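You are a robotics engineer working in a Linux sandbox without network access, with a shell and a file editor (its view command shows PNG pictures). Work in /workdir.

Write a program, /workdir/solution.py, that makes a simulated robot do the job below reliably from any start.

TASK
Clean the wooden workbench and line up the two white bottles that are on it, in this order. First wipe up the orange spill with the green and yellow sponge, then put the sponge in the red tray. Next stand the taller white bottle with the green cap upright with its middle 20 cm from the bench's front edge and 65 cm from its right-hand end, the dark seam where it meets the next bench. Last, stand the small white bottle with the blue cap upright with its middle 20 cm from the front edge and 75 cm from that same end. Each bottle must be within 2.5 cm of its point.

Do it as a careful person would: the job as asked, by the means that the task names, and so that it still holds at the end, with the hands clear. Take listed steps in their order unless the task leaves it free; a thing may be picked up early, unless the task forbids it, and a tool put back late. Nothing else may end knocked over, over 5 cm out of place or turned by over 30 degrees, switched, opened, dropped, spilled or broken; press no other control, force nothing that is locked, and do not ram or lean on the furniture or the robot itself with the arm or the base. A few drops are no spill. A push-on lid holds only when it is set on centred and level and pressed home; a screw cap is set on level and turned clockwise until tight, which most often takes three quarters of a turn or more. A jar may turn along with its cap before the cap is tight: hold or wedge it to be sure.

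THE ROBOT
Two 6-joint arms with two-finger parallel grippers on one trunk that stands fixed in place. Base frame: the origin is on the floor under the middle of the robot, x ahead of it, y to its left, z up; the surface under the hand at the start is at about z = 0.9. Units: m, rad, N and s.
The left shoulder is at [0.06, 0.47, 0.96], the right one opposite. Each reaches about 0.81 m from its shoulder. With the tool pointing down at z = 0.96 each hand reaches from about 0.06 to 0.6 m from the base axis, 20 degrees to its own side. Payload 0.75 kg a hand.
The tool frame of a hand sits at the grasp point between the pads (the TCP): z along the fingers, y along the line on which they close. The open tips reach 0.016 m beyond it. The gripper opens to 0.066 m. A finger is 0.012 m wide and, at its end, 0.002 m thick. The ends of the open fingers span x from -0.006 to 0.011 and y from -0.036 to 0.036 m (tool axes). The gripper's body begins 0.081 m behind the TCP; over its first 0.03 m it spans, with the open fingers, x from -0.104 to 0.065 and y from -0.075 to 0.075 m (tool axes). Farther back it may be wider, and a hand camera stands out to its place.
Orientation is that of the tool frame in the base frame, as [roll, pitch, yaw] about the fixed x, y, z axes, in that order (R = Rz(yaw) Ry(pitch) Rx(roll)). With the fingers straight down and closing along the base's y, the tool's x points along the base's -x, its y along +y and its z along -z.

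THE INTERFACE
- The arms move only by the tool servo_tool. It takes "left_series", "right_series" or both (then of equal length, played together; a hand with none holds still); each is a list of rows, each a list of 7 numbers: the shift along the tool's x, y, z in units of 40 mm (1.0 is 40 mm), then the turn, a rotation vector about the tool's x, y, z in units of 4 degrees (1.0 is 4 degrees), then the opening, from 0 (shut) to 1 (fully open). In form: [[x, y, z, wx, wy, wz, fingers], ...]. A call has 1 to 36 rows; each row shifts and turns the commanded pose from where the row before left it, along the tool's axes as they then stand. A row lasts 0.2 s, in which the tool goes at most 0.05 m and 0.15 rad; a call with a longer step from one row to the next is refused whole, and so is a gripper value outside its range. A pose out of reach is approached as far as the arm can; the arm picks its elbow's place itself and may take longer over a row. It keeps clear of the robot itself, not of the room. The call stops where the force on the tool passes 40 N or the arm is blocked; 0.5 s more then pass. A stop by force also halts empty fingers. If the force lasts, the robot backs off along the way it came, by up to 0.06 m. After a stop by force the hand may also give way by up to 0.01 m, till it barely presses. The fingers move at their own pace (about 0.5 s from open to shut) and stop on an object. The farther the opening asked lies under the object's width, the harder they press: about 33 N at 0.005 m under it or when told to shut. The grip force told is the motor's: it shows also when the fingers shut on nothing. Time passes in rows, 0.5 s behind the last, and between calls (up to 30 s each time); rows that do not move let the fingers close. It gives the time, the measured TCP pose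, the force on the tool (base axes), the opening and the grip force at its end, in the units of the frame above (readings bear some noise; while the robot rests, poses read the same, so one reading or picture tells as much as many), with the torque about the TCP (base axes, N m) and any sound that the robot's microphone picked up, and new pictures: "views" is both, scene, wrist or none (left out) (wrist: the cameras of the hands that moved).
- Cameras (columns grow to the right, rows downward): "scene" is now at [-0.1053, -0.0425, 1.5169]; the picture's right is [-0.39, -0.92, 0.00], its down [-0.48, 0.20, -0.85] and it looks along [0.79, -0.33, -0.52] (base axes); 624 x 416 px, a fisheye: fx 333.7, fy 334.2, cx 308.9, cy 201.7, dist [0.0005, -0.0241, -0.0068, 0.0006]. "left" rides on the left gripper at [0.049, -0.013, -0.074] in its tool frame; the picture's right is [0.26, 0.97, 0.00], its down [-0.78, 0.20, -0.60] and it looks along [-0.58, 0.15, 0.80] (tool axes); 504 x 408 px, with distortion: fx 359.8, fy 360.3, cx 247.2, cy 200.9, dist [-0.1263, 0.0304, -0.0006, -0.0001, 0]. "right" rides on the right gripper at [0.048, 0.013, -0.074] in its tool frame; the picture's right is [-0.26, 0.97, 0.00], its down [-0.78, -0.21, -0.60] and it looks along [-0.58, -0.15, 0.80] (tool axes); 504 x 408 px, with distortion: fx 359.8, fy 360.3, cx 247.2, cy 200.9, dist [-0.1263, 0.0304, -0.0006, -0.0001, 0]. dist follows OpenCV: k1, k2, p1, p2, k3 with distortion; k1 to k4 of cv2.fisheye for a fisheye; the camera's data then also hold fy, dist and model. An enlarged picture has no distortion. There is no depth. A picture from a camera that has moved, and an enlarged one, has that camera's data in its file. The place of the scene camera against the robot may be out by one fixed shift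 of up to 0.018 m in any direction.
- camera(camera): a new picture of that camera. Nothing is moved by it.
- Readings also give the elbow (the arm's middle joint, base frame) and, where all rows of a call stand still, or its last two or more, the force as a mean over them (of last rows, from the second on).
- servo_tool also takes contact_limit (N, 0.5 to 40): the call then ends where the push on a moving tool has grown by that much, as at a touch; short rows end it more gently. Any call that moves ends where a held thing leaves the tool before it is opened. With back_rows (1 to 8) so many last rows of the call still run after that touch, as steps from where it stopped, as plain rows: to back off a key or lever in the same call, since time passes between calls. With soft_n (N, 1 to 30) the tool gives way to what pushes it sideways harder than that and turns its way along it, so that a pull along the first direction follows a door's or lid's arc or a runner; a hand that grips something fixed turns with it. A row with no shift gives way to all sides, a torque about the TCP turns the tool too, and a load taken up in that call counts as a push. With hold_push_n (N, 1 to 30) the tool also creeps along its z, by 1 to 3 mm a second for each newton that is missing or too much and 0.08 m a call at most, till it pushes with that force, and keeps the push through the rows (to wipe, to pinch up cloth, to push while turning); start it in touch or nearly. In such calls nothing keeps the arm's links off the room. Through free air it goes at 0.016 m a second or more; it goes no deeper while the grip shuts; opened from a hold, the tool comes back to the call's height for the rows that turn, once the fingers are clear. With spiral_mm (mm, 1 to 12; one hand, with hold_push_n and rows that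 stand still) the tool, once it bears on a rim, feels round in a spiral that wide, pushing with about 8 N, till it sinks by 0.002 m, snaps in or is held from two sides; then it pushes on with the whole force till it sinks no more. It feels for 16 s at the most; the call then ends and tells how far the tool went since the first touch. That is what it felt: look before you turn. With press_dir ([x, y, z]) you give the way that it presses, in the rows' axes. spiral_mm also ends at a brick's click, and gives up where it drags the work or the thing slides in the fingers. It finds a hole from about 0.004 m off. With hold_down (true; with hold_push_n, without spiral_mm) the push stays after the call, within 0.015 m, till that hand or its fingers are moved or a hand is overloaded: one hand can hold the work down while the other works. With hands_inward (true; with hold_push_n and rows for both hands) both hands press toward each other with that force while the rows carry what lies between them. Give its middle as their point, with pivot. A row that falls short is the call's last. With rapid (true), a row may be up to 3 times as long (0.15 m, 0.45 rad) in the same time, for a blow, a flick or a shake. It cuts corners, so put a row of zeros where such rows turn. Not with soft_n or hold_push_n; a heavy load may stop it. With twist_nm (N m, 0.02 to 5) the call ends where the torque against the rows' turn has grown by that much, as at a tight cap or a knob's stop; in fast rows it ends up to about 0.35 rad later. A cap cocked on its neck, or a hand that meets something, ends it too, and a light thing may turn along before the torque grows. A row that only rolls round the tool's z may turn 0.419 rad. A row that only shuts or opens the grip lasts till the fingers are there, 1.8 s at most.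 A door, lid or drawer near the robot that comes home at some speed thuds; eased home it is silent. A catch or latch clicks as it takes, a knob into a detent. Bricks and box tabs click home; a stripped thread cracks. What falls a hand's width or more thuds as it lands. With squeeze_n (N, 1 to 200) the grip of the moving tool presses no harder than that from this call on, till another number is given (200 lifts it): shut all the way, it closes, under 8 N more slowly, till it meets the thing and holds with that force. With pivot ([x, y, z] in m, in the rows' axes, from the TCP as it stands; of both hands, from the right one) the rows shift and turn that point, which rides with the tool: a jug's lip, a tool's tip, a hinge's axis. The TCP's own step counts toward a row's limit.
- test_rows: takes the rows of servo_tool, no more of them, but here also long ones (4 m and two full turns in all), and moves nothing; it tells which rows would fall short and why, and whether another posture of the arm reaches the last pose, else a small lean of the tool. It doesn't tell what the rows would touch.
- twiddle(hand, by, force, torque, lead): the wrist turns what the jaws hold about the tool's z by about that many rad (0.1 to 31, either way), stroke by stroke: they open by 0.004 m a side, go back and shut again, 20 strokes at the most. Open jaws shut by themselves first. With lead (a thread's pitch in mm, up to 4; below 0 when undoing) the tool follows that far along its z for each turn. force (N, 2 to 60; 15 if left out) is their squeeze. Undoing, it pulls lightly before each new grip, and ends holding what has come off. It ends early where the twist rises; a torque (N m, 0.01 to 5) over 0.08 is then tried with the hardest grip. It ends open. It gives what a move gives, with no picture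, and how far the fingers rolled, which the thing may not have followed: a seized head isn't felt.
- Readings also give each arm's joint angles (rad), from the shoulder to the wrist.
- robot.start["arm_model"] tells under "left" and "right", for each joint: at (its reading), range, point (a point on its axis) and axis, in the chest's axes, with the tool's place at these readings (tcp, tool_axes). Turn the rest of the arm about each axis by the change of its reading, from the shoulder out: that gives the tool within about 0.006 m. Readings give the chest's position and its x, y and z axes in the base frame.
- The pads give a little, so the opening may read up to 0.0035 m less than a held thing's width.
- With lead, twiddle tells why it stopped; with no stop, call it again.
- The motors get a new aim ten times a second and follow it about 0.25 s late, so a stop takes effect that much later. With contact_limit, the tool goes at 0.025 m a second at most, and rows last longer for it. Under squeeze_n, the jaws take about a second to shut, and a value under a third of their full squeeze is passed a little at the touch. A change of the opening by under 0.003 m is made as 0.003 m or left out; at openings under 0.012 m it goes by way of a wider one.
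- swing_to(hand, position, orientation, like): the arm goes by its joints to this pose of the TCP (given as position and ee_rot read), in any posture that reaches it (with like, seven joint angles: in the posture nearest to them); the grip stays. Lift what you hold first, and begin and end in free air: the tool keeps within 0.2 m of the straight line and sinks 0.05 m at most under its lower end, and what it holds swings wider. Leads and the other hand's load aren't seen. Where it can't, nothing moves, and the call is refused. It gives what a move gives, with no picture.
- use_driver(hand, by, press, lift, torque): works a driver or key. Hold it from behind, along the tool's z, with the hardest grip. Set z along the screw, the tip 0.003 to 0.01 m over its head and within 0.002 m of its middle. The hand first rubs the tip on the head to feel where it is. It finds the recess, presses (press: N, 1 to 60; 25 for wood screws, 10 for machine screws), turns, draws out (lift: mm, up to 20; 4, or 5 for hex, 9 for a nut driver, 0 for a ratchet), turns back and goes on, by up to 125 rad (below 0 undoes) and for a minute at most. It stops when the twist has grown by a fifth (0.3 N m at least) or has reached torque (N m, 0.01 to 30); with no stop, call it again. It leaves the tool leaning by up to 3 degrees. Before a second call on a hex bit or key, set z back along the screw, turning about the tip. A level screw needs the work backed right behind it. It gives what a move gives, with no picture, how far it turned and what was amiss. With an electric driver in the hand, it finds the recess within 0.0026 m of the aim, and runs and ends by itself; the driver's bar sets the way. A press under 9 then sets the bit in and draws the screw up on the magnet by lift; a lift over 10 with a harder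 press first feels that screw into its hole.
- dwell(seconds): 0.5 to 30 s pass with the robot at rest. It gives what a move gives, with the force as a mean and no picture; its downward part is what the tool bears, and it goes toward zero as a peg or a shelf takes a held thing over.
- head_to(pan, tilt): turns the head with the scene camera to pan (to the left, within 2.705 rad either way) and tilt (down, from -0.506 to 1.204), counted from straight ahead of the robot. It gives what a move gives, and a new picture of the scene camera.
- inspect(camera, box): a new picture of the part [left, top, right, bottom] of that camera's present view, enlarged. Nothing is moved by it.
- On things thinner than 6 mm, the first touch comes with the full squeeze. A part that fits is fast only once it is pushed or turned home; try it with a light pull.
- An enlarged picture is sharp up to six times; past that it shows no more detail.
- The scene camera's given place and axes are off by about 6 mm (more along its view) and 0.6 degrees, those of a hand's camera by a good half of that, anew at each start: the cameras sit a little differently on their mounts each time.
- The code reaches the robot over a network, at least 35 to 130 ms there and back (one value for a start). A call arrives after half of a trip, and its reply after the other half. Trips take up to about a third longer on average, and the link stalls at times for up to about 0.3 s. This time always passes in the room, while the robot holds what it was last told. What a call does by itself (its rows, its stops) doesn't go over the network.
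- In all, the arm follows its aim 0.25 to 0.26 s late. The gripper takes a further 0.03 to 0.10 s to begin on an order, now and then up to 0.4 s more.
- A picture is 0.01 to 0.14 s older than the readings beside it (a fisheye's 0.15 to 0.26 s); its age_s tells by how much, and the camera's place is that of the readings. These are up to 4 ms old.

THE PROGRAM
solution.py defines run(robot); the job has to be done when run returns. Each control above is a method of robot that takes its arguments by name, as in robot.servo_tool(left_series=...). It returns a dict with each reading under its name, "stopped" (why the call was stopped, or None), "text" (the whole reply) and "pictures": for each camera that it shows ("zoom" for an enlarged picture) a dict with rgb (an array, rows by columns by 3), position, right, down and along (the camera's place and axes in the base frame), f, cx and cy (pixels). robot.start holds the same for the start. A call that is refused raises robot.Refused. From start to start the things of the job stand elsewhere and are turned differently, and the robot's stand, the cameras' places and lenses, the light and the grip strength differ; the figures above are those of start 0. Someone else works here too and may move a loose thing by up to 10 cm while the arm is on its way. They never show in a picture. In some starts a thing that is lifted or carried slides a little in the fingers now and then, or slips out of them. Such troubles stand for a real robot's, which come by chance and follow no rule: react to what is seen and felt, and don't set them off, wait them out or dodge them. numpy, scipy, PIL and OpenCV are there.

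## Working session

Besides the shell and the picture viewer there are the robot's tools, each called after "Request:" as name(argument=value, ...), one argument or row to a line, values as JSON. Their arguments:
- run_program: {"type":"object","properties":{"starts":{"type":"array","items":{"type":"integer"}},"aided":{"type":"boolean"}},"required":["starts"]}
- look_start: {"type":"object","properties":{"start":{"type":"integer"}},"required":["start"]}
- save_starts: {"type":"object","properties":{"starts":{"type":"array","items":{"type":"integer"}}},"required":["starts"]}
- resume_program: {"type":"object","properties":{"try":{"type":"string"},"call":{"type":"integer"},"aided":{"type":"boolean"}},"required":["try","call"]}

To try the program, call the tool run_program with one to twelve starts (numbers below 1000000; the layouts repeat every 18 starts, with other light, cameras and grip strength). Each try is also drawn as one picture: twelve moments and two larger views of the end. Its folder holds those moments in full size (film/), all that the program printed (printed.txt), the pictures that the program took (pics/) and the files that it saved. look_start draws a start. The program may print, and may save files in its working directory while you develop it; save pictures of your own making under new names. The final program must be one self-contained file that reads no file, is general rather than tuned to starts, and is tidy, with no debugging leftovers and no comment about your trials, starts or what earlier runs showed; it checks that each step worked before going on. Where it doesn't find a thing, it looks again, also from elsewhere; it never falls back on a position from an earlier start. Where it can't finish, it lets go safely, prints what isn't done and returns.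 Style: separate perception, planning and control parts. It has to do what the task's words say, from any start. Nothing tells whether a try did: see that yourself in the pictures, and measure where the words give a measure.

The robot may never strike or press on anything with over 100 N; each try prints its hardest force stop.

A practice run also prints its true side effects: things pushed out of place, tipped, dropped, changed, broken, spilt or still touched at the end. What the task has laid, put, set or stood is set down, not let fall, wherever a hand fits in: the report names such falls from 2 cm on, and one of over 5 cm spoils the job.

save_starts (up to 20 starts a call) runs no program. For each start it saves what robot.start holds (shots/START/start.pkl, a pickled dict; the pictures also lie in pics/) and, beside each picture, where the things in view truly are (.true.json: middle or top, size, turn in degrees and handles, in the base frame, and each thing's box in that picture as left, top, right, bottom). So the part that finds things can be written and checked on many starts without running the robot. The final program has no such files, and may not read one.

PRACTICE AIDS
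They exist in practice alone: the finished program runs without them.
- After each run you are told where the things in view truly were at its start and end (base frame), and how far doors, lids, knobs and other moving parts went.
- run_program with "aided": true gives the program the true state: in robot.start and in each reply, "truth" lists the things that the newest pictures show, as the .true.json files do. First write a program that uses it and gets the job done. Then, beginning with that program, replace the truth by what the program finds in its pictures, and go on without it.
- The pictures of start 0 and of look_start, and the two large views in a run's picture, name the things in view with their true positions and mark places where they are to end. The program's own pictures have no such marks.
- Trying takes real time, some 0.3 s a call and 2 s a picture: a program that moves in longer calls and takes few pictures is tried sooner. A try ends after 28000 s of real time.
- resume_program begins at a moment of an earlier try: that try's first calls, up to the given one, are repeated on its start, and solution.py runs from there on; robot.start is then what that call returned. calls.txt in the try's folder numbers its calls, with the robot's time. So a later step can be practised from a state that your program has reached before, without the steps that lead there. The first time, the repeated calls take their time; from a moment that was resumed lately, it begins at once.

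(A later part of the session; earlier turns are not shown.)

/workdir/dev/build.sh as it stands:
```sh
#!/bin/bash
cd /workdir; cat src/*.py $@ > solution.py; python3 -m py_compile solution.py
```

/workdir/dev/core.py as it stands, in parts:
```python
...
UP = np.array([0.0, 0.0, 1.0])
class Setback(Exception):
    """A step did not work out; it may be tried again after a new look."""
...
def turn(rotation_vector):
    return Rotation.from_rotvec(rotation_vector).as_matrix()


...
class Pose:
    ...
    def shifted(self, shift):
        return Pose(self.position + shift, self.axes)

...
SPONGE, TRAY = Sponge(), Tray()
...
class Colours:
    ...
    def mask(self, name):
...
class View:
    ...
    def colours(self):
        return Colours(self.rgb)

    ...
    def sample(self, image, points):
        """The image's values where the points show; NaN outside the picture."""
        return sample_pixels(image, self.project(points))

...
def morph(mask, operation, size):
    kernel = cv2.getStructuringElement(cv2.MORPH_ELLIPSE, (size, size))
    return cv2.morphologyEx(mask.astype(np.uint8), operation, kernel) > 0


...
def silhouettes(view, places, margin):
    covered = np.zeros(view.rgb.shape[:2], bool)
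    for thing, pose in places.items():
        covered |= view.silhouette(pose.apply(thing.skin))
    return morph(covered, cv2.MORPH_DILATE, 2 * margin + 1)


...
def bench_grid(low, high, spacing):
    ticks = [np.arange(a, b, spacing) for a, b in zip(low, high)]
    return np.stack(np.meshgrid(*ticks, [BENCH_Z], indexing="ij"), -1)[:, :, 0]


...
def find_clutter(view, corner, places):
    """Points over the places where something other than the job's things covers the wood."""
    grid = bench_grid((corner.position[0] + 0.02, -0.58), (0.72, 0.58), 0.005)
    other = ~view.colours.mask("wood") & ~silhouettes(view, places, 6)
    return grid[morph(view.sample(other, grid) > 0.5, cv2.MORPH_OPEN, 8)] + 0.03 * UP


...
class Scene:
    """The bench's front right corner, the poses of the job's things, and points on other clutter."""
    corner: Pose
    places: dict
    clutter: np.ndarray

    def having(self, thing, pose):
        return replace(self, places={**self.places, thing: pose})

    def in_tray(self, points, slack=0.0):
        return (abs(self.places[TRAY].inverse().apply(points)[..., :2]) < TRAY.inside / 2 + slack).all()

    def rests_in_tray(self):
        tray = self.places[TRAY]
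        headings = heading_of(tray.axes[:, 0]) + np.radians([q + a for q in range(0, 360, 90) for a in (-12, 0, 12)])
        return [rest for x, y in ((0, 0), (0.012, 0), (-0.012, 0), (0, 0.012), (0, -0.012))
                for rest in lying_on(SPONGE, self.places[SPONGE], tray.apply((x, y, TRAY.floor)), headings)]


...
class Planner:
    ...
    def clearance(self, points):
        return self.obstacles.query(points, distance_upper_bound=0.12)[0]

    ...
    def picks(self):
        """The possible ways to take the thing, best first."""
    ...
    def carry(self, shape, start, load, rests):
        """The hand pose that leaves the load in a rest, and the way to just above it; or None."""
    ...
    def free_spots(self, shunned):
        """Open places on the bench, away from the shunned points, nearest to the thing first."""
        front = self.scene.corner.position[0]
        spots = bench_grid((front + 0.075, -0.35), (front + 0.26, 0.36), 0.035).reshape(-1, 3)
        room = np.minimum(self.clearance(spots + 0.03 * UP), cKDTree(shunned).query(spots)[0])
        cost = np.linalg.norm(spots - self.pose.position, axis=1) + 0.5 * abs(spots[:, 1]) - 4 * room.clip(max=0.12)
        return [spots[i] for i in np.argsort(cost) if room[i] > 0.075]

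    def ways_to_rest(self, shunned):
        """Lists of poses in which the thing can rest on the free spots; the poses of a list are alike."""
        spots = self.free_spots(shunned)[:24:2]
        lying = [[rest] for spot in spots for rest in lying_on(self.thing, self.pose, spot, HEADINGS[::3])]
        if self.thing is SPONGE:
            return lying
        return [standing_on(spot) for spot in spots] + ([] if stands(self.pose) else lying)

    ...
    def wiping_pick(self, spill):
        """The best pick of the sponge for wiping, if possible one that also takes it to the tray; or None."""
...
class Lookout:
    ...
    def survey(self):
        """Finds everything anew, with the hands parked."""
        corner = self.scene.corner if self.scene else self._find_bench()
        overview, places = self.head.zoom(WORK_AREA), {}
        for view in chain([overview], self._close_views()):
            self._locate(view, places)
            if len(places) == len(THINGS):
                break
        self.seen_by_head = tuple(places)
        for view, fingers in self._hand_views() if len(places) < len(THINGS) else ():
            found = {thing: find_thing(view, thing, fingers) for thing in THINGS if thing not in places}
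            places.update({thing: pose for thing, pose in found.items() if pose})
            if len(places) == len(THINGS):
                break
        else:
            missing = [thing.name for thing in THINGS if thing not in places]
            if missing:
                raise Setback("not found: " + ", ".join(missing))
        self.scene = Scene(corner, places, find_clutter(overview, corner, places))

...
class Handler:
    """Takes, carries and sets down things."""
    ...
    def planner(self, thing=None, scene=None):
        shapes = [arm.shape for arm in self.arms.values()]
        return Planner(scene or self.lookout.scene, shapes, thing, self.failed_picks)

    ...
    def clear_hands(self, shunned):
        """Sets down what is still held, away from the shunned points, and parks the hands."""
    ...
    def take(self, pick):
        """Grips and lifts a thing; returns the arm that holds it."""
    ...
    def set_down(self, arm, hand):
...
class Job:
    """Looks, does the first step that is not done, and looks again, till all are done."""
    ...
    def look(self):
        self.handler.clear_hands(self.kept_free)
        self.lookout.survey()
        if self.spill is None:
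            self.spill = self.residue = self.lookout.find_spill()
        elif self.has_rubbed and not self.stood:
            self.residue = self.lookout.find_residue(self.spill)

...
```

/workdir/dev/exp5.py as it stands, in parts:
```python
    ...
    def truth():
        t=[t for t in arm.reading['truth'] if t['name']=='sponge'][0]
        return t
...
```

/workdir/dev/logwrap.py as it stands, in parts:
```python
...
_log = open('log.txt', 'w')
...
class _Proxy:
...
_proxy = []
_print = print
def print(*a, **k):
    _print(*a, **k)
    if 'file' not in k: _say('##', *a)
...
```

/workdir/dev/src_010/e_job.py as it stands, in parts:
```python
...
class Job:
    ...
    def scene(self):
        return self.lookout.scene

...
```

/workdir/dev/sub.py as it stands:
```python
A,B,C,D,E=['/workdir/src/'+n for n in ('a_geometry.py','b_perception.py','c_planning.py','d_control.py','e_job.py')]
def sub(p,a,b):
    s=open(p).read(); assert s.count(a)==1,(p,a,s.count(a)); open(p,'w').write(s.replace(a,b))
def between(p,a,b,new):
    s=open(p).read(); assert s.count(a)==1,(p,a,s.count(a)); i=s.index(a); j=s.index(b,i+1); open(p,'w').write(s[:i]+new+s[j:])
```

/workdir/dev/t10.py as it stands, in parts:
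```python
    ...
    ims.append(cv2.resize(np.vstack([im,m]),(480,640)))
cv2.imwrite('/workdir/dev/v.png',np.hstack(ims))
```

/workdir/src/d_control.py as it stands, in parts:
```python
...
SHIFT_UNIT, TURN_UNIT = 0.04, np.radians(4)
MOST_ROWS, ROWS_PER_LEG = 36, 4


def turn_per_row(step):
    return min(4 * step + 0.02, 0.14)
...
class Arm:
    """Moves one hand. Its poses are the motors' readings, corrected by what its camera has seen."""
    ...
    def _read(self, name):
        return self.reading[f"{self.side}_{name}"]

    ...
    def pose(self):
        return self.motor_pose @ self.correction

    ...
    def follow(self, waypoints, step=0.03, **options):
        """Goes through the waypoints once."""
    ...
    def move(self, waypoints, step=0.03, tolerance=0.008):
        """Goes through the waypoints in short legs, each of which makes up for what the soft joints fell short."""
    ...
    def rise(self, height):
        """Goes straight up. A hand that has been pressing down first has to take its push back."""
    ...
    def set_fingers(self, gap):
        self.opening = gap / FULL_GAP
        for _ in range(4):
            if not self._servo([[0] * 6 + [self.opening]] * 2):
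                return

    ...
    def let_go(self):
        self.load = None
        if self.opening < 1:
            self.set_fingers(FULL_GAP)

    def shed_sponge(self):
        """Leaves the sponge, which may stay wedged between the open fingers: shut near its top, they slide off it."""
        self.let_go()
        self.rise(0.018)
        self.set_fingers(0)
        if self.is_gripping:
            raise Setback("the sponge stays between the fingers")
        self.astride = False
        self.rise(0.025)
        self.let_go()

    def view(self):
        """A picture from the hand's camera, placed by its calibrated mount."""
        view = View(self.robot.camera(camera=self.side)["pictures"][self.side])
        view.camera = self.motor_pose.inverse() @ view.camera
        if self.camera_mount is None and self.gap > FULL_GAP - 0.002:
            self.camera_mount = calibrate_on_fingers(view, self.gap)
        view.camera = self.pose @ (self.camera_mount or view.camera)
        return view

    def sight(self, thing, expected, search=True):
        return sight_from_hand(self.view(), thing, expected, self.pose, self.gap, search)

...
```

```bash
cd /workdir; cat src/a_geometry.py; cat dev/logwrap.py; cat dev/ev.py
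```

```text
"""Wipe up the spill, put the sponge in the red tray and line up the two white bottles.

The file has five parts: geometry, perception, planning, control and the job itself.
Lengths are in metres, angles in radians, and poses in the robot's base frame.
"""
from dataclasses import dataclass, replace
from functools import cached_property, partial
from itertools import chain, product

import cv2
import numpy as np
from scipy import ndimage
from scipy.optimize import least_squares
from scipy.spatial import cKDTree
from scipy.spatial.transform import Rotation

BENCH_Z = 0.9
UP = np.array([0.0, 0.0, 1.0])


class Setback(Exception):
    """A step did not work out; it may be tried again after a new look."""


# ======================================================================================
# Geometry: poses and the shapes of the things
# ======================================================================================

def unit(vectors):
    return vectors / np.maximum(np.linalg.norm(vectors, axis=-1, keepdims=True), 1e-9)


def turn(rotation_vector):
    return Rotation.from_rotvec(rotation_vector).as_matrix()


def heading_of(vector):
    return np.arctan2(vector[1], vector[0])


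def level_direction(heading):
    return np.array([np.cos(heading), np.sin(heading), 0.0])


def wrapped(angle):
    return (angle + np.pi) % (2 * np.pi) - np.pi


@dataclass(frozen=True, eq=False)
class Pose:
    position: np.ndarray
    axes: np.ndarray

    @staticmethod
    def level(position, heading=0.0):
        return Pose(np.asarray(position, float), turn(heading * UP))

    @staticmethod
    def motion(rotation_vector, shift, pivot):
        """The motion that turns about the pivot and then shifts."""
        axes = turn(rotation_vector)
        return Pose(pivot - axes @ pivot + shift, axes)

    def __matmul__(self, other):
        return Pose(self.apply(other.position), self.axes @ other.axes)

    def apply(self, points):
        return np.asarray(points, float) @ self.axes.T + self.position

    def inverse(self):
        return Pose(-self.axes.T @ self.position, self.axes.T)

    def shifted(self, shift):
        return Pose(self.position + shift, self.axes)

    def rotation_to(self, other):
        return Rotation.from_matrix(other.axes @ self.axes.T).as_rotvec()

    def distance_to(self, other):
        return np.linalg.norm(other.position - self.position)

    def is_near(self, other, distance, angle):
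        return self.distance_to(other) < distance and np.linalg.norm(self.rotation_to(other)) < angle

    def steps_through(self, waypoints, length, angle):
        """Poses on the way from this one through the waypoints, none further apart than given."""
        poses = []
        for start, end in zip([self] + waypoints, waypoints):
            shift, rotation = end.position - start.position, start.rotation_to(end)
            count = int(np.ceil(max(np.linalg.norm(shift) / length, np.linalg.norm(rotation) / angle, 1) - 1e-6))
            poses += [Pose(start.position + shift * t, turn(rotation * t) @ start.axes)
                      for t in np.arange(1, count + 1) / count]
        return poses

    @property
    def lean(self):
        """The angle between the pose's z axis and the vertical."""
        return np.arccos(np.clip(self.axes[2, 2], -1, 1))


IDENTITY = Pose.level((0, 0, 0))


def lathe(profile, count=32):
    """Rings of points about the z axis, one for each (radius, height)."""
    angles = np.linspace(0, 2 * np.pi, count, endpoint=False)
    return np.array([(r * np.cos(a), r * np.sin(a), z) for r, z in profile for a in angles])


def slab(length, width, corner, heights):
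    """Rounded rectangles of points, one at each height."""
    points = []
    for quarter, (sx, sy) in enumerate(((1, 1), (-1, 1), (-1, -1), (1, -1))):
        for a in (quarter + np.linspace(0, 1, 5)) * np.pi / 2:
            x = sx * (length / 2 - corner) + corner * np.cos(a)
            y = sy * (width / 2 - corner) + corner * np.sin(a)
            points += [(x, y, z) for z in heights]
    return np.array(points)


def box_skin(low, high, spacing, walls_only=False):
    """Points all over the faces of a box."""
    ticks = [np.linspace(a, b, int(np.ceil((b - a) / spacing)) + 1) for a, b in zip(low, high)]
    points = np.stack(np.meshgrid(*ticks), -1).reshape(-1, 3)
    outermost = np.isclose(points, low) | np.isclose(points, high)
    return points[outermost[:, :2 if walls_only else 3].any(axis=1)]


@dataclass(frozen=True, eq=False)
class Bottle:
    """A white bottle with a coloured cap. Its frame is at the foot, with z toward the cap."""
    name: str
    colour: str
    body: tuple
    cap: tuple
    grip_height: float

    @property
    def radius(self):
        return max(r for r, _ in self.body)

    @property
    def height(self):
        return self.cap[-1][1]

    def radius_at(self, height):
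        radii, heights = np.transpose(self.body + self.cap)
        return np.interp(height, heights, radii)

    @cached_property
    def skin(self):
        heights = np.linspace(0, self.height, int(self.height / 0.007))
        return lathe(zip(self.radius_at(heights), heights), 16)

    def parts(self, colours):
        """The convex parts, each with the mask of the colours that it can have."""
        own = colours.mask(self.colour)
        return [(lathe(self.cap), own), (lathe(self.body), own | colours.mask("white"))]


class Sponge:
    """The frame is at the middle, with x along the length and z toward the green face."""
    name = "sponge"
    size = np.array([0.095, 0.065, 0.032])
    skin = box_skin(-size / 2, size / 2, 0.008)
    green_layer = np.vstack([slab(0.095, 0.065, 0.008, (0.009, 0.015)), slab(0.093, 0.063, 0.007, (0.016,))])
    foam, whole = slab(0.095, 0.065, 0.008, (-0.015, 0.009)), slab(0.095, 0.065, 0.008, (-0.015, 0.015))

    def parts(self, colours):
        green = colours.mask("green")
        return [(self.green_layer, green), (self.whole, green | colours.mask("yellow"))]

    @staticmethod
    def is_on_edge(pose):
        return abs(pose.axes[2, 1]) > abs(pose.axes[2, 2])

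    def extent(self, pose):
        """Its length, breadth and height as it lies."""
        return self.size[[0, 2, 1]] if self.is_on_edge(pose) else self.size

    def laid(self, pose, point, heading):
        """Its pose when it lies on a point, with this heading and the same face down as now."""
        upward = pose.axes[2, 1:]
        roll = np.round(np.arctan2(*upward) / (np.pi / 2)) * np.pi / 2
        return Pose(point + self.extent(pose)[2] / 2 * UP, turn(heading * UP) @ turn((roll, 0, 0)))


class Tray:
    """The frame is under the middle, with x along the length."""
    name = "red tray"
    inside, height, floor = np.array([0.154, 0.124]), 0.045, 0.004
    skin = np.vstack([box_skin((-0.082, -0.067, 0), (0.082, 0.067, 0.045), 0.006, walls_only=True),
                      box_skin((-0.077, -0.062, 0), (0.077, 0.062, 0.045), 0.006, walls_only=True)])
    whole = np.vstack([slab(0.165, 0.135, 0.008, (0.041, 0.045)), slab(0.158, 0.128, 0.008, (0.0,))])

    def walls_facing(self, point):
        """The walls whose outer sides face the point."""
        return [self.skin[sign * self.skin[:, axis] > self.inside[axis] / 2 - 0.001]
                for axis, sign in product((0, 1), (-1, 1)) if sign * point[axis] > self.inside[axis] / 2]

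    def parts(self, colours):
        return [(self.whole, colours.mask("red"))]


SPONGE, TRAY = Sponge(), Tray()
TALL_BOTTLE = Bottle("tall bottle", "green",
                     ((0.022, 0), (0.024, 0.003), (0.024, 0.087), (0.022, 0.092), (0.009, 0.104)),
                     ((0.011, 0.106), (0.003, 0.13)), grip_height=0.07)
SMALL_BOTTLE = Bottle("small bottle", "blue",
                      ((0.0145, 0), (0.016, 0.002), (0.016, 0.059), (0.0145, 0.063), (0.009, 0.071)),
                      ((0.011, 0.073), (0.003, 0.09)), grip_height=0.045)
BOTTLES = (TALL_BOTTLE, SMALL_BOTTLE)


# ---- development log ----
import time as _time, pickle as _pickle
_run = run
_log = open('log.txt', 'w')
_NAMES = {'tall bottle': 'tyre sealant bottle', 'small bottle': 'thread lock bottle', 'sponge': 'sponge', 'red tray': 'red tray'}
def _say(*a):
    _print(*a, file=_log); _log.flush()
def _mm(v): return np.round(np.asarray(v) * 1000, 1).tolist()
def _deg(v): return np.round(np.degrees(v), 1).tolist()
class _Proxy:
    def __init__(s, r): s.r = r; s.start = r.start; s.Refused = r.Refused; s.n = 0; s.truth = {}
    def __getattr__(s, name):
        def call(**k):
            import sys
            out = getattr(s.r, name)(**k); s.n += 1
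            f = sys._getframe(1); chain = []
            while f and len(chain) < 9:
                if not f.f_code.co_name.startswith(('_', '<')): chain.append(f.f_code.co_name)
                if f.f_code.co_name in ('do', 'run'): break
                f = f.f_back
            line = f"{s.n} {name[:3]} {'<'.join([c for c in chain if c != 'follow'][:2])}"
            old = dict(s.truth)
            for t in out.get('truth', []): s.truth[t['name']] = t
            if name == 'servo_tool':
                side = 'left' if 'left_series' in k else 'right'
                line += f" {side[0]}{len(k[side + '_series'])} t{out['time_s']:.0f} p{np.round(out[side + '_position'], 3).tolist()} F{out[side + '_force']} g{out[side + '_finger_gap']:.3f}/{out[side + '_grip_force']}"
                if out['stopped']: line += ' STOP ' + str(out['stopped'])
                if 'sound' in out: line += ' SOUND ' + str(out['sound'])
            for n, tn in _NAMES.items():
                t = s.truth.get(tn)
                if t and tn in old and (t['centre'] != old[tn]['centre'] or t.get('tilt') != old[tn].get('tilt') or t.get('top_z') != old[tn].get('top_z')):
                    line += f" | {n[:5]} {t['centre']} {t.get('tilt', t.get('top_z'))}"
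            _say(line)
            return out
        return call
_sight = Arm.sight
def _sight_logged(self, thing, expected, search=True):
    seen = _sight(self, thing, expected, search)
    if seen is None: _say('    sight', thing.name, 'NONE')
    else:
        a = self.pose.axes
        _say('    sight', thing.name, 'tool-axes shift', _mm((seen.position - expected.position) @ a), 'turn', _deg(expected.rotation_to(seen) @ a), 'in-tool', _mm(self.pose.inverse().apply(seen.position)), 'corr', _mm(self.correction.position), _deg(IDENTITY.rotation_to(self.correction)))
    return seen
Arm.sight = _sight_logged
_sights = []
_sfh = sight_from_hand
def sight_from_hand(view, thing, expected, hand, gap, search=True):
    t = lambda p: (p.position, p.axes)
    _sights.append(dict(n=_proxy[0].n, pic=dict(rgb=view.rgb, position=view.camera.position, right=view.camera.axes[:, 0], down=view.camera.axes[:, 1], along=view.camera.axes[:, 2], f=view.focal[0], fy=view.focal[1], cx=view.centre[0], cy=view.centre[1], model=view.lens, dist=view.distortion), thing=thing.name, expected=t(expected), hand=t(hand), gap=gap, search=search, truth=_proxy[0].truth.get(_NAMES[thing.name])))
    return _sfh(view, thing, expected, hand, gap, search)
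_proxy = []
_print = print
def print(*a, **k):
    _print(*a, **k)
    if 'file' not in k: _say('##', *a)
_survey = Lookout.survey
def _survey_logged(self):
    _survey(self)
    c = self.scene.corner
    _say('    survey', {k.name[:5]: (np.round(p.position[:2], 3).tolist(), int(np.degrees(p.lean))) for k, p in self.scene.places.items()}, 'corner', np.round(c.position[:2], 4).tolist())
Lookout.survey = _survey_logged
MOST_ROUNDS = min(MOST_ROUNDS, 14)
def run(robot):
    _proxy.append(_Proxy(robot))
    try: _run(_proxy[0])
    finally:
        _log.close(); _pickle.dump(_sights, open('sights.pkl', 'wb'))
import sys,re,glob,ast,numpy as np
# lists noteworthy events of the logs of a run
for d in sorted(sum((glob.glob(f'/workdir/runs/{a}*') for a in sys.argv[1:]),[]),key=lambda d:(d.split('/')[-1][:3],int(d.split('start')[-1]))):
    print('==',d.split('/')[-1]); last={}; released=False
    for line in open(d+'/log.txt'):
        line=line.rstrip().replace(', ',',')
        if line.startswith('##'): print('  ',line); continue
        if 'sight' in line and line.startswith('  '):
            if 'NONE' in line: print('  ',line.strip())
            else:
                sh=np.array(ast.literal_eval(re.search(r'shift (\[.*?\])',line).group(1))); tu=np.array(ast.literal_eval(re.search(r'turn (\[.*?\])',line).group(1)))
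                first='corr [0.0,0.0,0.0]' in line
                if np.linalg.norm(sh)>(20 if first else 6) or np.linalg.norm(tu)>(9 if first else 5): print('  ',line.strip()[:110])
            continue
        parts=line.split(' | '); head=parts[0]; notes=[]
        if 'STOP' in head and 'held thing' not in head: notes.append(head[head.index('STOP'):][:90])
        if 'SOUND' in head: notes.append(head[head.index('SOUND'):])
        m=re.search(r'F(\[.*?\])',head)
        if m and np.linalg.norm(ast.literal_eval(m.group(1)))>37: notes.append('F'+m.group(1))
        g=re.search(r'g([\d.]+)/([\d.]+)',head); holding=g and float(g.group(2))>2
        for p in parts[1:]:
            name=p[:5]; c=np.array(ast.literal_eval(re.search(r'(\[.*?\])',p).group(1))); x=float(p.split()[-1]) if p.split()[-1]!='None' else 0
            mv=np.linalg.norm(c-last[name]) if name in last else np.nan; last[name]=c
            if name=='red t' and not mv<0.003: notes.append(p)
            if name in('tall ','small') and (x>4 or (not holding and not mv<0.004)): notes.append(p)
            if name=='spong' and (x-c[2]>0.0235 or (not holding and not mv<0.006 and 'straddle' not in head)): notes.append(p)
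        if notes: print('  ',' '.join(head.split()[:4]),'|',' | '.join(notes))
```

```bash
cd /workdir; cat src/b_perception.py
```

```text
# ======================================================================================
# Perception: pictures, colours and fitting shapes to them
# ======================================================================================

WOOD_RGB = np.array([0.70, 0.565, 0.36])
WOOD_HUE = 36.2


class Colours:
    """The colour classes of a picture, white-balanced on the bench's wood."""

    def __init__(self, rgb):
        image = cv2.GaussianBlur(rgb.astype(np.float32) / 255, (0, 0), 0.8)
        hue, saturation, value = cv2.split(cv2.cvtColor(image, cv2.COLOR_RGB2HSV))
        wood = (abs(hue - WOOD_HUE) < 9) & (abs(saturation - 0.48) < 0.17) & (value > 0.35)
        if wood.mean() > 0.02:
            image *= (WOOD_RGB / np.median(image[wood], axis=0)).astype(np.float32)
        self.hue, self.saturation, self.value = cv2.split(cv2.cvtColor(image, cv2.COLOR_RGB2HSV))

    def mask(self, name):
        hue, saturation, value = self.hue, self.saturation, self.value
        if name == "dark":
            return value < 0.25
        if name == "arm":
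            return (value < 0.25) | (value < 0.38) & (saturation < 0.25)
        if name == "white":
            return (saturation < 0.33) & (value > 0.36)
        middle, spread, least_saturation, least_value = {
            "green": (128, 50, 0.25, 0.10), "blue": (220, 28, 0.35, 0.15), "red": (0, 20, 0.55, 0.12),
            "yellow": (57, 14.5, 0.45, 0.3), "wood": (35, 7.5, 0.3, 0.28)}[name]
        return ((abs((hue - middle + 180) % 360 - 180) < spread)
                & (saturation > least_saturation) & (value > least_value))


class View:
    """A picture with its lens and the pose of its camera (x right, y down, z along)."""

    def __init__(self, picture, camera=None):
        self.rgb = np.ascontiguousarray(picture["rgb"])
        axes = np.transpose([picture["right"], picture["down"], picture["along"]])
        self.camera = camera or Pose(np.array(picture["position"], float),
                                     Rotation.from_matrix(axes).as_matrix())
        self.focal = np.array([picture["f"], picture.get("fy", picture["f"])], float)
        self.centre = np.array([picture["cx"], picture["cy"]], float)
        self.size = np.array(self.rgb.shape[1::-1])
        self.lens, self.distortion = picture.get("model"), picture.get("dist")

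    @cached_property
    def colours(self):
        return Colours(self.rgb)

    def _distorted(self, r):
        k = self.distortion
        if self.lens == "fisheye":
            a = np.arctan(r)
            return a * (1 + k[0] * a**2 + k[1] * a**4 + k[2] * a**6 + k[3] * a**8)
        if self.lens == "radial":
            return r * (1 + k[0] * r**2 + k[1] * r**4 + k[4] * r**6)
        return r

    def _flat(self, points):
        local = (np.asarray(points, float) - self.camera.position) @ self.camera.axes
        return local[..., :2] / np.maximum(local[..., 2:], 0.005)

    def project(self, points):
        flat = self._flat(points)
        radius = np.linalg.norm(flat, axis=-1, keepdims=True)
        return unit(flat) * self._distorted(radius) * self.focal + self.centre

    def rays(self, pixels):
        bent = (np.asarray(pixels, float) - self.centre) / self.focal
        radius = np.linalg.norm(bent, axis=-1, keepdims=True)
        table = np.tan(np.linspace(0, 1.25, 2000))
        flat = unit(bent) * np.interp(radius, self._distorted(table), table)
        return unit(np.concatenate([flat, np.ones_like(radius)], -1) @ self.camera.axes.T)

    def on_level(self, pixels, z):
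        return meet_level(self.camera.position, self.rays(pixels), z)

    def sample(self, image, points):
        """The image's values where the points show; NaN outside the picture."""
        return sample_pixels(image, self.project(points))

    def outline(self, solid, spacing=0.0015):
        """Points along the outline of a convex solid, and their outward normals in the picture."""
        corners = solid[cv2.convexHull(self._flat(solid).astype(np.float32), returnPoints=False)[:, 0]]
        edges = np.roll(corners, -1, axis=0) - corners
        lengths = np.maximum(np.linalg.norm(edges, axis=1), 1e-9)
        ends = np.cumsum(lengths)
        along = np.arange(spacing / 2, ends[-1], spacing)
        index = np.searchsorted(ends, along)
        points = corners[index] + edges[index] * (1 - (ends[index] - along) / lengths[index])[:, None]
        tangents = unit(self.project(points + 1e-4 * unit(edges[index])) - self.project(points))
        return points, np.stack([tangents[:, 1], -tangents[:, 0]], axis=1)

    def silhouette(self, solid):
        mask = np.zeros(self.rgb.shape[:2], np.uint8)
        pixels = np.clip(self.project(self.outline(solid, 0.003)[0]), -2000, 3000)
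        cv2.fillPoly(mask, [np.round(pixels * 8).astype(np.int32)], 1, shift=3)
        return mask > 0


def meet_level(origin, rays, z):
    return origin + rays * (z - origin[2]) / rays[..., 2:]


def sample_pixels(image, pixels):
    if image.ndim == 3:
        return np.stack([sample_pixels(image[..., c], pixels) for c in range(image.shape[2])], -1)
    return ndimage.map_coordinates(image.astype(np.float32), [pixels[..., 1], pixels[..., 0]],
                                   order=1, cval=np.nan)


def morph(mask, operation, size):
    kernel = cv2.getStructuringElement(cv2.MORPH_ELLIPSE, (size, size))
    return cv2.morphologyEx(mask.astype(np.uint8), operation, kernel) > 0


def blobs(mask, least_area):
    count, labels, stats, _ = cv2.connectedComponentsWithStats(mask.astype(np.uint8))
    return [labels == i for i in range(1, count) if stats[i, cv2.CC_STAT_AREA] >= least_area]


def pixels_of(mask):
    return np.argwhere(mask)[:, ::-1].astype(float)


def match_edges(view, solid, image, reach):
    """Pairs points of a solid's outline with the nearest places where a mask ends or colours change.

    Returns the points, their normals, the matched pixels, and how many points were in sight.
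    """
    points, normals = view.outline(solid)
    pixels = view.project(points)
    offsets = np.arange(-reach - 6, reach + 7)
    profiles = sample_pixels(image, pixels[:, None] + offsets[:, None] * normals[:, None])
    edge = ndimage.correlate1d(profiles, np.array([1, 1, 1, 0, -1, -1, -1]) / 3, axis=1)
    if image.ndim == 3:
        edge = np.sqrt(np.linalg.norm(edge, axis=2) / 60)
    in_sight = np.isfinite(edge[:, reach + 6])
    edge = np.nan_to_num(edge).clip(0)
    peak = (edge * (1 - 0.4 * abs(offsets) / reach) * (abs(offsets) <= reach)).argmax(axis=1)
    rows = np.flatnonzero(in_sight & (edge[np.arange(len(peak)), peak] > 0.6))
    window = peak[rows, None] + np.arange(-3, 4)
    weights = edge[rows[:, None], window] ** 2
    offset = (weights * offsets[window]).sum(axis=1) / weights.sum(axis=1)
    return points[rows], normals[rows], pixels[rows] + offset[:, None] * normals[rows], in_sight.sum()


def fit_pose(view, parts, pose, pivot, turn_spread, shift_spread, reaches=(12, 6, 3, 3), hidden=None):
    """Moves a thing till the outline of each part lies on the edges of that part's image.

    The spreads say how far it may be expected to turn about the pivot and to shift, by axis.
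    Returns the pose and the share of the visible outline that has an edge under it.
    """
    spread = np.concatenate([np.broadcast_to(turn_spread, 3), np.broadcast_to(shift_spread, 3)])
    images = [cv2.GaussianBlur(image.astype(np.float32), (0, 0), 0.6) for _, image in parts]
    for image in images if hidden is not None else ():
        image[hidden] = np.nan
    state, support = np.zeros(6), 0.0

    def moved(x):
        return Pose.motion(x[:3] * spread[:3], x[3:] * spread[3:], pivot) @ pose

    for reach in reaches:
        now = moved(state)
        found = [match_edges(view, now.apply(solid), image, reach) for (solid, _), image in zip(parts, images)]
        points, normals, targets = (np.vstack([f[i] for f in found]) for i in range(3))
        if len(points) < 15:
            return now, 0.0
        points = now.inverse().apply(points)
        softness, weight = max(1.0, reach / 3), np.sqrt(min(1.0, 40 / len(points)))

        def misfit(x):
            return ((view.project(moved(x).apply(points)) - targets) * normals).sum(axis=1)

        def residuals(x):
            error = misfit(x) / softness
            return np.concatenate([weight * softness * np.sign(error) * np.sqrt(np.log1p(error**2)), x])

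        state = least_squares(residuals, state, method="lm", max_nfev=150).x
        support = (abs(misfit(state)) < 2.5).sum() / sum(f[3] for f in found)
    return moved(state), support


# ---- Straight edges: the robot's deck and the bench -------------------------------------

DECK_Z, DECK_BACK, DECK_FRONT, DECK_SIDE = 0.8828, -0.2325, 0.1549, 0.5583


def colour_step(strip):
    return np.linalg.norm(ndimage.gaussian_filter1d(strip, 1.5, axis=1, order=1), axis=2)


def rising_step(strip):
    return ndimage.gaussian_filter1d(strip, 3, axis=1, order=1).clip(0)


def dark_line(strip):
    smooth = ndimage.gaussian_filter1d(strip, 1.5, axis=1)
    return (np.minimum(np.roll(smooth, 9, axis=1), np.roll(smooth, -9, axis=1)) - smooth).clip(0)


def trace_line(view, image, start, end, across, reach, respond, most_slant=0.05):
    """Points on the strongest straight feature within reach of a level line, a millimetre at a time.

    Returns None if no feature runs along a good part of the line.
    """
    start, end, across = np.array([start, end, across], float)
    length, step, slack = np.linalg.norm(end - start), 0.001, 4
    along, offsets = np.linspace(0, 1, int(length / 0.004)), np.arange(-reach, reach, step)
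    points = start + along[:, None, None] * (end - start) + offsets[:, None] * across
    response = np.nan_to_num(respond(view.sample(image, points)))
    capped = np.minimum(response, np.percentile(response.max(axis=1), 50))

    def sheared(slant):
        return np.round(slant * length * (along - 0.5) / step).astype(int)

    def sums(slant):
        columns = np.arange(len(offsets)) + sheared(slant)[:, None]
        return np.take_along_axis(capped, columns.clip(0, len(offsets) - 1), axis=1).sum(axis=0)

    slant = max(np.arange(-most_slant, most_slant, 0.002), key=lambda s: sums(s).max())
    found, strengths = [], []
    for row, column in enumerate(sums(slant).argmax() + sheared(slant)):
        if slack <= column < len(offsets) - slack:
            peak = column - slack + response[row, column - slack:column + slack + 1].argmax()
            if abs(peak - column) < slack:
                before, top, after = response[row, peak - 1:peak + 2]
                fraction = 0.5 * (before - after) / min(before - 2 * top + after, -1e-9)
                found.append(points[row, peak] + fraction * step * across)
                strengths.append(top)
    if len(found) < 0.25 * len(along):
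        return None
    return np.array(found)[np.array(strengths) > 0.3 * np.percentile(strengths, 80)]


def calibrate_on_deck(view):
    """The head camera's true pose, from the outline of the robot's own deck; None if that fails."""
    given, spread = view.camera, np.array([0.012] * 3 + [0.014] * 3)
    back, front, side = DECK_BACK + 0.02, DECK_FRONT - 0.01, DECK_SIDE - 0.02
    edges = [((back, DECK_SIDE), (front, DECK_SIDE), 1), ((back, -DECK_SIDE), (front, -DECK_SIDE), 1),
             ((DECK_BACK, -side), (DECK_BACK, side), 0), ((DECK_FRONT, -side), (DECK_FRONT, side), 0)]
    state = np.zeros(6)

    def camera(x):
        return Pose.motion(x[:3] * spread[:3], x[3:] * spread[3:], given.position) @ given

    def misfits(x, sightings):
        pose = camera(x)
        return [meet_level(pose.position, rays @ pose.axes.T, DECK_Z)[:, axis] - value
                for rays, axis, value in sightings]

    for count, reach in ((3, 0.06), (4, 0.012)):
        sightings = []
        for start, end, axis in edges[:count]:
            points = trace_line(view, view.rgb, (*start, DECK_Z), (*end, DECK_Z), np.eye(3)[axis],
                                reach, colour_step)
            if points is None:
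                return None
            sightings.append((unit(points - view.camera.position) @ view.camera.axes, axis, start[axis]))
        state = least_squares(
            lambda x: np.concatenate([m * 1000 * np.sqrt(20 / len(m)) for m in misfits(x, sightings)] + [0.5 * x]),
            state, loss="soft_l1", f_scale=0.4).x
        view.camera = camera(state)
    worst = max(np.median(abs(m)) for m in misfits(state, sightings))
    return view.camera if worst < 0.0015 and abs(state).max() < 4 else None


def line_through(points):
    """The middle and the direction of a level line through points, ignoring strays."""
    dx, dy, x, y = cv2.fitLine(points[:, :2].astype(np.float32) * 1000, cv2.DIST_HUBER, 1.0, 0.01, 1e-4).ravel()
    return np.array([x / 1000, y / 1000, BENCH_Z]), np.array([dx, dy, 0.0])


def find_bench_front(view):
    """A pose on the line where the bench's wood ends toward the robot: x inward, y to the left."""
    points = trace_line(view, view.colours.mask("wood"), (0.28, -0.5, BENCH_Z), (0.28, 0.4, BENCH_Z),
                        (1, 0, 0), 0.14, rising_step, most_slant=0.15)
    if points is None or len(points) < 100:
        return None
    middle, direction = line_through(points)
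    return Pose.level(middle, heading_of(direction * np.sign(direction[1])) - np.pi / 2)


def find_bench_corner(view, front):
    """The top's front right corner (x inward, y to the left), where the seam bends down the front face."""
    inward, left = front.axes[:, 0], front.axes[:, 1]
    start = front.position + (-0.72 - front.position[1]) * left + 0.04 * inward
    value = view.colours.value
    points = trace_line(view, value, start, start + 0.25 * inward, left, 0.27, dark_line, most_slant=0.03)
    if points is None or len(points) < 40:
        return None
    seam = front.inverse().apply(points)[:, 1]
    seam = np.polyval(np.polyfit(front.inverse().apply(points)[:, 0], seam, 1), 0.02)
    insets, depths = np.arange(-0.02, 0.07, 0.001), np.arange(0.003, 0.022, 0.002)
    face = front.apply([[(inset, seam, -depth) for inset in insets] for depth in depths])
    darkness = np.nan_to_num(dark_line(view.sample(value, face))).mean(axis=0)
    if darkness.max() < 0.08:
        return None
    return front @ Pose.level((insets[darkness.argmax()], seam + 0.0035, 0))


# ---- The things on the bench ------------------------------------------------------------------

FLAT_TURNS, FLAT_SHIFTS = (1e-4, 1e-4, 0.3), (0.02, 0.02, 1e-5)


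def within_work_area(points):
    return (points[..., 0] > 0.17) & (points[..., 0] < 0.72) & (abs(points[..., 1]) < 0.58)


def axes_along(direction):
    """Axes with z along the direction and y level."""
    if abs(direction[2]) > 0.999:
        return np.eye(3)
    sideways = unit(np.cross(UP, direction))
    return np.stack([np.cross(sideways, direction), sideways, direction], axis=1)


def silhouettes(view, places, margin):
    covered = np.zeros(view.rgb.shape[:2], bool)
    for thing, pose in places.items():
        covered |= view.silhouette(pose.apply(thing.skin))
    return morph(covered, cv2.MORPH_DILATE, 2 * margin + 1)


def cover_of(view, thing, places):
    """Where other things may cover the thing."""
    covered = silhouettes(view, {other: pose for other, pose in places.items() if other not in (thing, TRAY)}, 2)
    if thing is SPONGE and TRAY in places:
        for wall in TRAY.walls_facing(places[TRAY].inverse().apply(view.camera.position)):
            covered |= view.silhouette(places[TRAY].apply(wall))
    return covered


def arm_mask(view, balls):
    """The black pixels near the balls (x, y, z, radius) that stand for the arms."""
    near = np.zeros(view.rgb.shape[:2], np.uint8)
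    depths = (balls[:, :3] - view.camera.position) @ view.camera.axes[:, 2]
    for pixel, radius, depth in zip(view.project(balls[:, :3]), balls[:, 3], depths):
        if depth > 0.15:
            cv2.circle(near, (int(pixel[0]), int(pixel[1])), int((radius + 0.02) * view.focal[0] / depth), 1, -1)
    return morph(view.colours.mask("arm") & (near > 0), cv2.MORPH_DILATE, 7)


def refit(view, thing, pose, hidden, reaches=(12, 6, 3, 3)):
    """Slides and turns a thing on the bench till it matches the view."""
    return fit_pose(view, thing.parts(view.colours), pose, pose.position, FLAT_TURNS, FLAT_SHIFTS, reaches, hidden)


def bottle_likeness(view, bottle, feet, directions, own, white):
    """How well bottles with these feet and axes would match the masks of their colours, from 0 to 1."""
    sideways = unit(np.cross(directions, feet - view.camera.position))
    either = np.maximum(own, white)

    def share(mask, heights, sides, margin=0.0):
        marks = np.array([(h, s * (bottle.radius_at(h) + margin)) for h in heights for s in sides])
        points = feet[:, None] + marks[:, :1] * directions[:, None] + marks[:, 1:] * sideways[:, None]
        seen = view.sample(mask, points)
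        return (np.nansum(seen, axis=1) + 0.25) / (np.isfinite(seen).sum(axis=1) + 0.5)

    cap = np.linspace(bottle.cap[0][1] + 0.002, bottle.height - 0.004, 3)
    shoulder = bottle.body[2][1]
    trunk = np.linspace(0.004, shoulder, 6)
    return (share(own, cap, (-0.5, 0, 0.5)) * share(either, trunk, (-0.75, 0, 0.75))
            * share(white, (shoulder - 0.004, shoulder), (-0.75, 0.75))
            * (1 - 0.7 * share(own, cap, (-1, 1), 0.005)) * (1 - 0.7 * share(either, trunk, (-1, 1), 0.005)))


def find_bottle(view, bottle, hidden):
    """The pose of a standing or lying bottle, or None."""
    own, white = (np.where(hidden, np.nan, view.colours.mask(name)) for name in (bottle.colour, "white"))
    pixels = pixels_of(own > 0)
    pixels = pixels[::len(pixels) // 3000 + 1]
    cap_height = (bottle.cap[0][1] + bottle.height) / 2
    best = (0.0, None)
    for direction in [UP] + [level_direction(a) for a in np.radians(np.arange(0, 360, 10))]:
        standing = direction is UP
        caps = view.on_level(pixels, BENCH_Z + (cap_height if standing else bottle.radius))
        feet = caps[within_work_area(caps)] - cap_height * direction
        feet = feet if standing else feet[view.sample(white, feet + bottle.body[2][1] * direction) > 0.5]
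        if len(feet):
            likeness = bottle_likeness(view, bottle, feet, np.tile(direction, (len(feet), 1)), own, white)
            score = likeness.max() * (1.0 if standing else 0.85)
            if score > best[0]:
                best = (score, Pose(feet[likeness.argmax()], axes_along(direction)))
    score, pose = best
    return refit(view, bottle, pose, hidden, (5, 3, 3))[0] if score > 0.3 else None


def find_box(view, thing, rests, hidden):
    """The pose of the tray or the sponge, which lies on the bench in one of the given ways; or None."""
    parts = thing.parts(view.colours)
    marked, whole = (morph(parts[index][1] & ~hidden, cv2.MORPH_OPEN, 3) for index in (0, -1))

    def match(pose, blob):
        """The share of the blob and the silhouette together in which the right colour shows."""
        mark, silhouette = (view.silhouette(pose.apply(parts[index][0])) & ~hidden for index in (0, -1))
        if thing is SPONGE and pose.inverse().apply(view.camera.position)[2] < 0:
            mark &= ~view.silhouette(pose.apply(SPONGE.foam))
        return (silhouette & whole & (mark == marked)).sum() / (silhouette | blob).sum()

    least_area = (0.03 * view.focal[0] / np.linalg.norm(view.camera.position - (0.4, 0, BENCH_Z))) ** 2
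    best = (0.55, None)
    for blob, rest in product(blobs(morph(whole, cv2.MORPH_CLOSE, 7), least_area), rests):
        middle = view.on_level(pixels_of(blob).mean(axis=0), BENCH_Z + max(rest.position[2], 0.02))
        if within_work_area(middle) and (blob & marked).any():
            guesses = [Pose.level((*middle[:2], BENCH_Z), a) @ rest for a in np.radians(np.arange(0, 180, 15))]
            guesses.sort(key=lambda guess: -match(guess, blob))
            for guess in guesses[:3] if match(guesses[0], blob) > 0.25 else []:
                pose = refit(view, thing, guess, hidden)[0]
                best = max(best, (match(pose, blob), pose), key=lambda scored: scored[0])
    return best[1]


def find_thing(view, thing, hidden):
    if thing is TRAY:
        return find_box(view, TRAY, [IDENTITY], hidden)
    if thing is SPONGE:
        rolled = [Pose(np.zeros(3), turn((quarter * np.pi / 2, 0, 0))) for quarter in range(4)]
        return find_box(view, SPONGE, [SPONGE.laid(pose, np.zeros(3), 0) for pose in rolled], hidden)
    return find_bottle(view, thing, hidden)


def bare_share(view, thing, pose):
    """The share of the thing's silhouette in which bare bench shows."""
    margin = 0.005 * view.focal[0] / np.linalg.norm(pose.position - view.camera.position)
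    inside = morph(view.silhouette(pose.apply(thing.skin)), cv2.MORPH_ERODE, 2 * int(margin) + 1)
    return (view.colours.mask("wood") & inside).sum() / max(inside.sum(), 1)


def displacement(thing, before, after):
    """How far a thing's surface has moved between two poses, its symmetries aside."""
    return cKDTree(after.apply(thing.skin)).query(before.apply(thing.skin))[0].max()


def bench_grid(low, high, spacing):
    ticks = [np.arange(a, b, spacing) for a, b in zip(low, high)]
    return np.stack(np.meshgrid(*ticks, [BENCH_Z], indexing="ij"), -1)[:, :, 0]


def find_orange(view, corner, least_area):
    """Points all over the patches that are both redder and more saturated than the wood."""
    colours, spacing = view.colours, 0.002
    bare = morph(colours.mask("wood"), cv2.MORPH_ERODE, 7)
    orange = (cv2.medianBlur(colours.hue, 5) < WOOD_HUE - 1.8) & (cv2.medianBlur(colours.saturation, 5) > 0.55)
    grid = bench_grid((corner.position[0] + 0.01, -0.58), (0.72, 0.58), spacing)
    patches = blobs(view.sample(orange & bare, grid) > 0.5, least_area / spacing**2)
    return [grid[patch] for patch in sorted(patches, key=np.sum, reverse=True)]


def find_clutter(view, corner, places):
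    """Points over the places where something other than the job's things covers the wood."""
    grid = bench_grid((corner.position[0] + 0.02, -0.58), (0.72, 0.58), 0.005)
    other = ~view.colours.mask("wood") & ~silhouettes(view, places, 6)
    return grid[morph(view.sample(other, grid) > 0.5, cv2.MORPH_OPEN, 8)] + 0.03 * UP


# ---- The things, seen from a hand ------------------------------------------------------------

FULL_GAP = 0.066


def finger_solid(side, gap, base=-0.02):
    """A finger from its tip back to z = base, in the tool frame."""
    share = (0.016 - base) / 0.036
    ends = [(0.016, -0.0012, 0.0085, 0.001),
            (base, -0.0012 - 0.0066 * share, 0.0085 + 0.0083 * share, 0.001 + 0.0125 * share)]
    return np.array([(x, side * (gap / 2 + y), z) for z, x0, x1, thickness in ends
                     for x in (x0, x1) for y in (0, thickness)])


def calibrate_on_fingers(view, gap):
    """The hand camera's true pose in the tool frame, from a view given in that frame; or None."""
    parts = [(finger_solid(side, gap), view.colours.mask("dark")) for side in (-1, 1)]
    seen, support = fit_pose(view, parts, IDENTITY, view.camera.position, 0.005, 0.004, (30, 15, 6, 3, 3))
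    return seen.inverse() @ view.camera if support > 0.45 else None


def finger_mask(view, hand, gap):
    fingers = [view.silhouette(hand.apply(finger_solid(side, gap, base=-0.04))) for side in (-1, 1)]
    return morph(fingers[0] | fingers[1], cv2.MORPH_DILATE, 7)


def search_near(view, parts, pose, hidden, reach=0.03):
    """Shifts a thing by up to reach to where it best covers its colours."""
    marks = []
    for solid, mask in parts:
        points, _ = view.outline(pose.apply(solid), 0.004)
        outward = unit(points - points.mean(axis=0))
        image = np.where(hidden, np.nan, mask)
        marks += [(image, points - 0.003 * outward, 1), (image, points + 0.004 * outward, -1)]
    ticks = np.arange(-reach, reach + 0.001, 0.003)
    shifts = np.array(list(product(ticks, ticks, (-0.012, 0, 0.012)))) @ view.camera.axes.T
    scores = -0.1 * np.linalg.norm(shifts, axis=1) / reach
    for image, points, sign in marks:
        seen = view.sample(image, points + shifts[:, None])
        scores += sign * (np.nansum(seen, axis=1) + 2) / (np.isfinite(seen).sum(axis=1) + 4) / len(parts)
    return pose.shifted(shifts[scores.argmax()])


def sight_from_hand(view, thing, expected, hand, gap, search=True):
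    """Where a hand's camera sees a thing that should be near the expected pose, or None."""
    parts, hidden = thing.parts(view.colours), finger_mask(view, hand, gap)
    guess = search_near(view, parts, expected, hidden) if search else expected
    seen, support = fit_pose(view, parts[:1], guess, guess.position, 0.04, 0.008, (24, 16, 8, 4, 3), hidden)
    if support > 0.3 and thing in BOTTLES:
        # Shaded white is hard to tell from wood by its colour, so the body is matched by contrast.
        parts = [parts[0], (parts[1][0], view.rgb)]
        seen, support = fit_pose(view, parts, seen, seen.position, 0.04, 0.004, (14, 8, 4, 3), hidden)
    return seen if support > 0.45 else None
```

```bash
cd /workdir; cat > /tmp/p.py <<'EOF'
import sys; sys.path.insert(0,'/workdir/dev')
from sub import *
between(D,'    def shed_sponge(self):','    def view(self):','''    def shed_sponge(self):
        """Leaves the sponge, which is so broad that it may come along between the open fingers.

        They feel for it a little way up; if it is there, it is set down again and left at another angle.
        """
        self.let_go()
        rest = self.pose
        for lean, twist in SHEDDING_TURNS:
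            if lean or twist:
                self.follow([rest.shifted(0.012 * UP)], 0.008)
                self.let_go()
                self.move([Pose(rest.position, turn(twist * UP) @ rest.axes @ turn((lean, 0, 0)))], 0.005, 0.005)
            top = self.pose.position[2] + SHEDDING_RISE
            self.follow([self.pose.shifted(SHEDDING_RISE * UP)], 0.04)
            self.rise(top - self.pose.position[2])
            self.set_fingers(0.038)
            if self._read("grip_force") < 1:
                self.astride = False
                return self.let_go()
        raise Setback("the sponge stays between the fingers")

''')
sub(D,'''MOST_ROWS, ROWS_PER_LEG = 36, 4
''','''MOST_ROWS, ROWS_PER_LEG = 36, 4
SHEDDING_RISE = 0.035
SHEDDING_TURNS = ((0, 0), (0.04, 0), (-0.04, 0), (0, 0.05), (0, -0.05), (0.08, 0), (-0.08, 0))
''')
# flat bits on the bench
sub(B,'''def find_clutter(view, corner, places):
    """Points over the places where something other than the job's things covers the wood."""
    grid = bench_grid((corner.position[0] + 0.02, -0.58), (0.72, 0.58), 0.005)
    other = ~view.colours.mask("wood") & ~silhouettes(view, places, 6)
    return grid[morph(view.sample(other, grid) > 0.5, cv2.MORPH_OPEN, 8)] + 0.03 * UP
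''','''def find_clutter(view, corner, places):
    """Points over the places where other things cover the wood: the large ones, and all of them."""
    grid = bench_grid((corner.position[0] + 0.02, -0.58), (0.72, 0.58), 0.005)
    other = view.sample(~view.colours.mask("wood") & ~silhouettes(view, places, 6), grid) > 0.5
    return grid[morph(other, cv2.MORPH_OPEN, 8)] + 0.03 * UP, grid[morph(other, cv2.MORPH_OPEN, 3)]
''')
sub(C,'''    """The bench's front right corner, the poses of the job's things, and points on other clutter."""
    corner: Pose
    places: dict
    clutter: np.ndarray
''','''    """The bench's front right corner, the poses of the job's things, and points on other things.

    The hands keep clear of the clutter; nothing is put down on the litter, which includes small flat things.
    """
    corner: Pose
    places: dict
    clutter: np.ndarray
    litter: np.ndarray
''')
sub(C,'''        room = np.minimum(self.clearance(spots + 0.03 * UP), cKDTree(shunned).query(spots)[0])
''','''        taken = cKDTree(np.vstack([shunned, self.scene.litter]))
        room = np.minimum(self.clearance(spots + 0.03 * UP), taken.query(spots)[0])
''')
sub(E,'Scene(corner, places, find_clutter(overview, corner, places))','Scene(corner, places, *find_clutter(overview, corner, places))')
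EOF
python3 /tmp/p.py
cat > dev/exp6.py <<'EOF'


def run(robot):
    """Takes the sponge again and again."""
    px=_Proxy(robot); _proxy.append(px)
    job=Job(px); h=job.handler; rng=np.random.default_rng(int(robot.start['left_position'][1]*1e5)%1000+SEED)
    zs=[]; tops=[]
    orig=Arm._servo
    def servo(self,rows,**o):
        r=orig(self,rows,**o); t=px.truth.get('sponge')
        zs.append((round((t['centre'][2]-0.916)*1000),round(self.gap*1000),np.array(t['centre']),self._read('grip_force')) if t else None)
        tops.append(round((t['top_z']-0.932)*1000) if t and not self.is_gripping else None); return r
    Arm._servo=servo
    sh=Arm.shed_sponge
    def shed(self):
        zs.clear()
        try: sh(self)
        finally: _print(' shed',' '.join(f'{z[0]}'+f'c{z[3]}'*(z[1]<60) for z in zs),'mv',round(np.linalg.norm((zs[-1][2]-zs[0][2])[:2])*1000))
    Arm.shed_sponge=shed
    st=Handler.straddle
    def straddle(self,arm,pick):
        tops.clear()
        try: st(self,arm,pick)
        finally: _print('tip',max(t or 0 for t in tops),end='')
    Handler.straddle=straddle
    for i in range(CYCLES):
        try:
            job.look()
            pl=h.planner(SPONGE); sc=h.lookout.scene
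            if not pl.picks: _print('no picks'); break
            pick=pl.wiping_pick(job.spill) if i%2==0 else pl.picks[rng.integers(min(4,len(pl.picks)))]
            pick=pick or pl.picks[0]
            was_in=sc.in_tray(sc.places[SPONGE].position)
            arm=h.take(pick)
            pl=h.planner(SPONGE); ways=pl.ways_to_rest(job.kept_free); rng.shuffle(ways)
            if i%3==2 and not was_in: ways=[sc.rests_in_tray()]+ways
            plan=next(filter(None,(pl.carry(arm.shape,arm.pose,arm.load,r) for r in ways)))
            _print(' T' if sc.in_tray(plan[0].position) else ' B',end='')
            arm.move(plan[1],0.02); h.set_down(arm,plan[0])
        except (Setback,StopIteration) as e: print('Setback',e)
    h.clear_hands(job.kept_free); _log.close(); _pickle.dump(_sights, open('sights.pkl', 'wb'))
SEED,CYCLES=0,9
EOF
dev/build.sh dev/logwrap.py dev/exp6.py; grep -n "Scene(" dev/*.py | head
```

```text
dev/core.py:1376:        self.scene = Scene(corner, places, find_clutter(overview, corner, places))
dev/t9.py:11:    return st,Scene(corner,P,np.zeros((0,3))),g+[*corner.apply((0.183,0.702,0))[:2],0]
```

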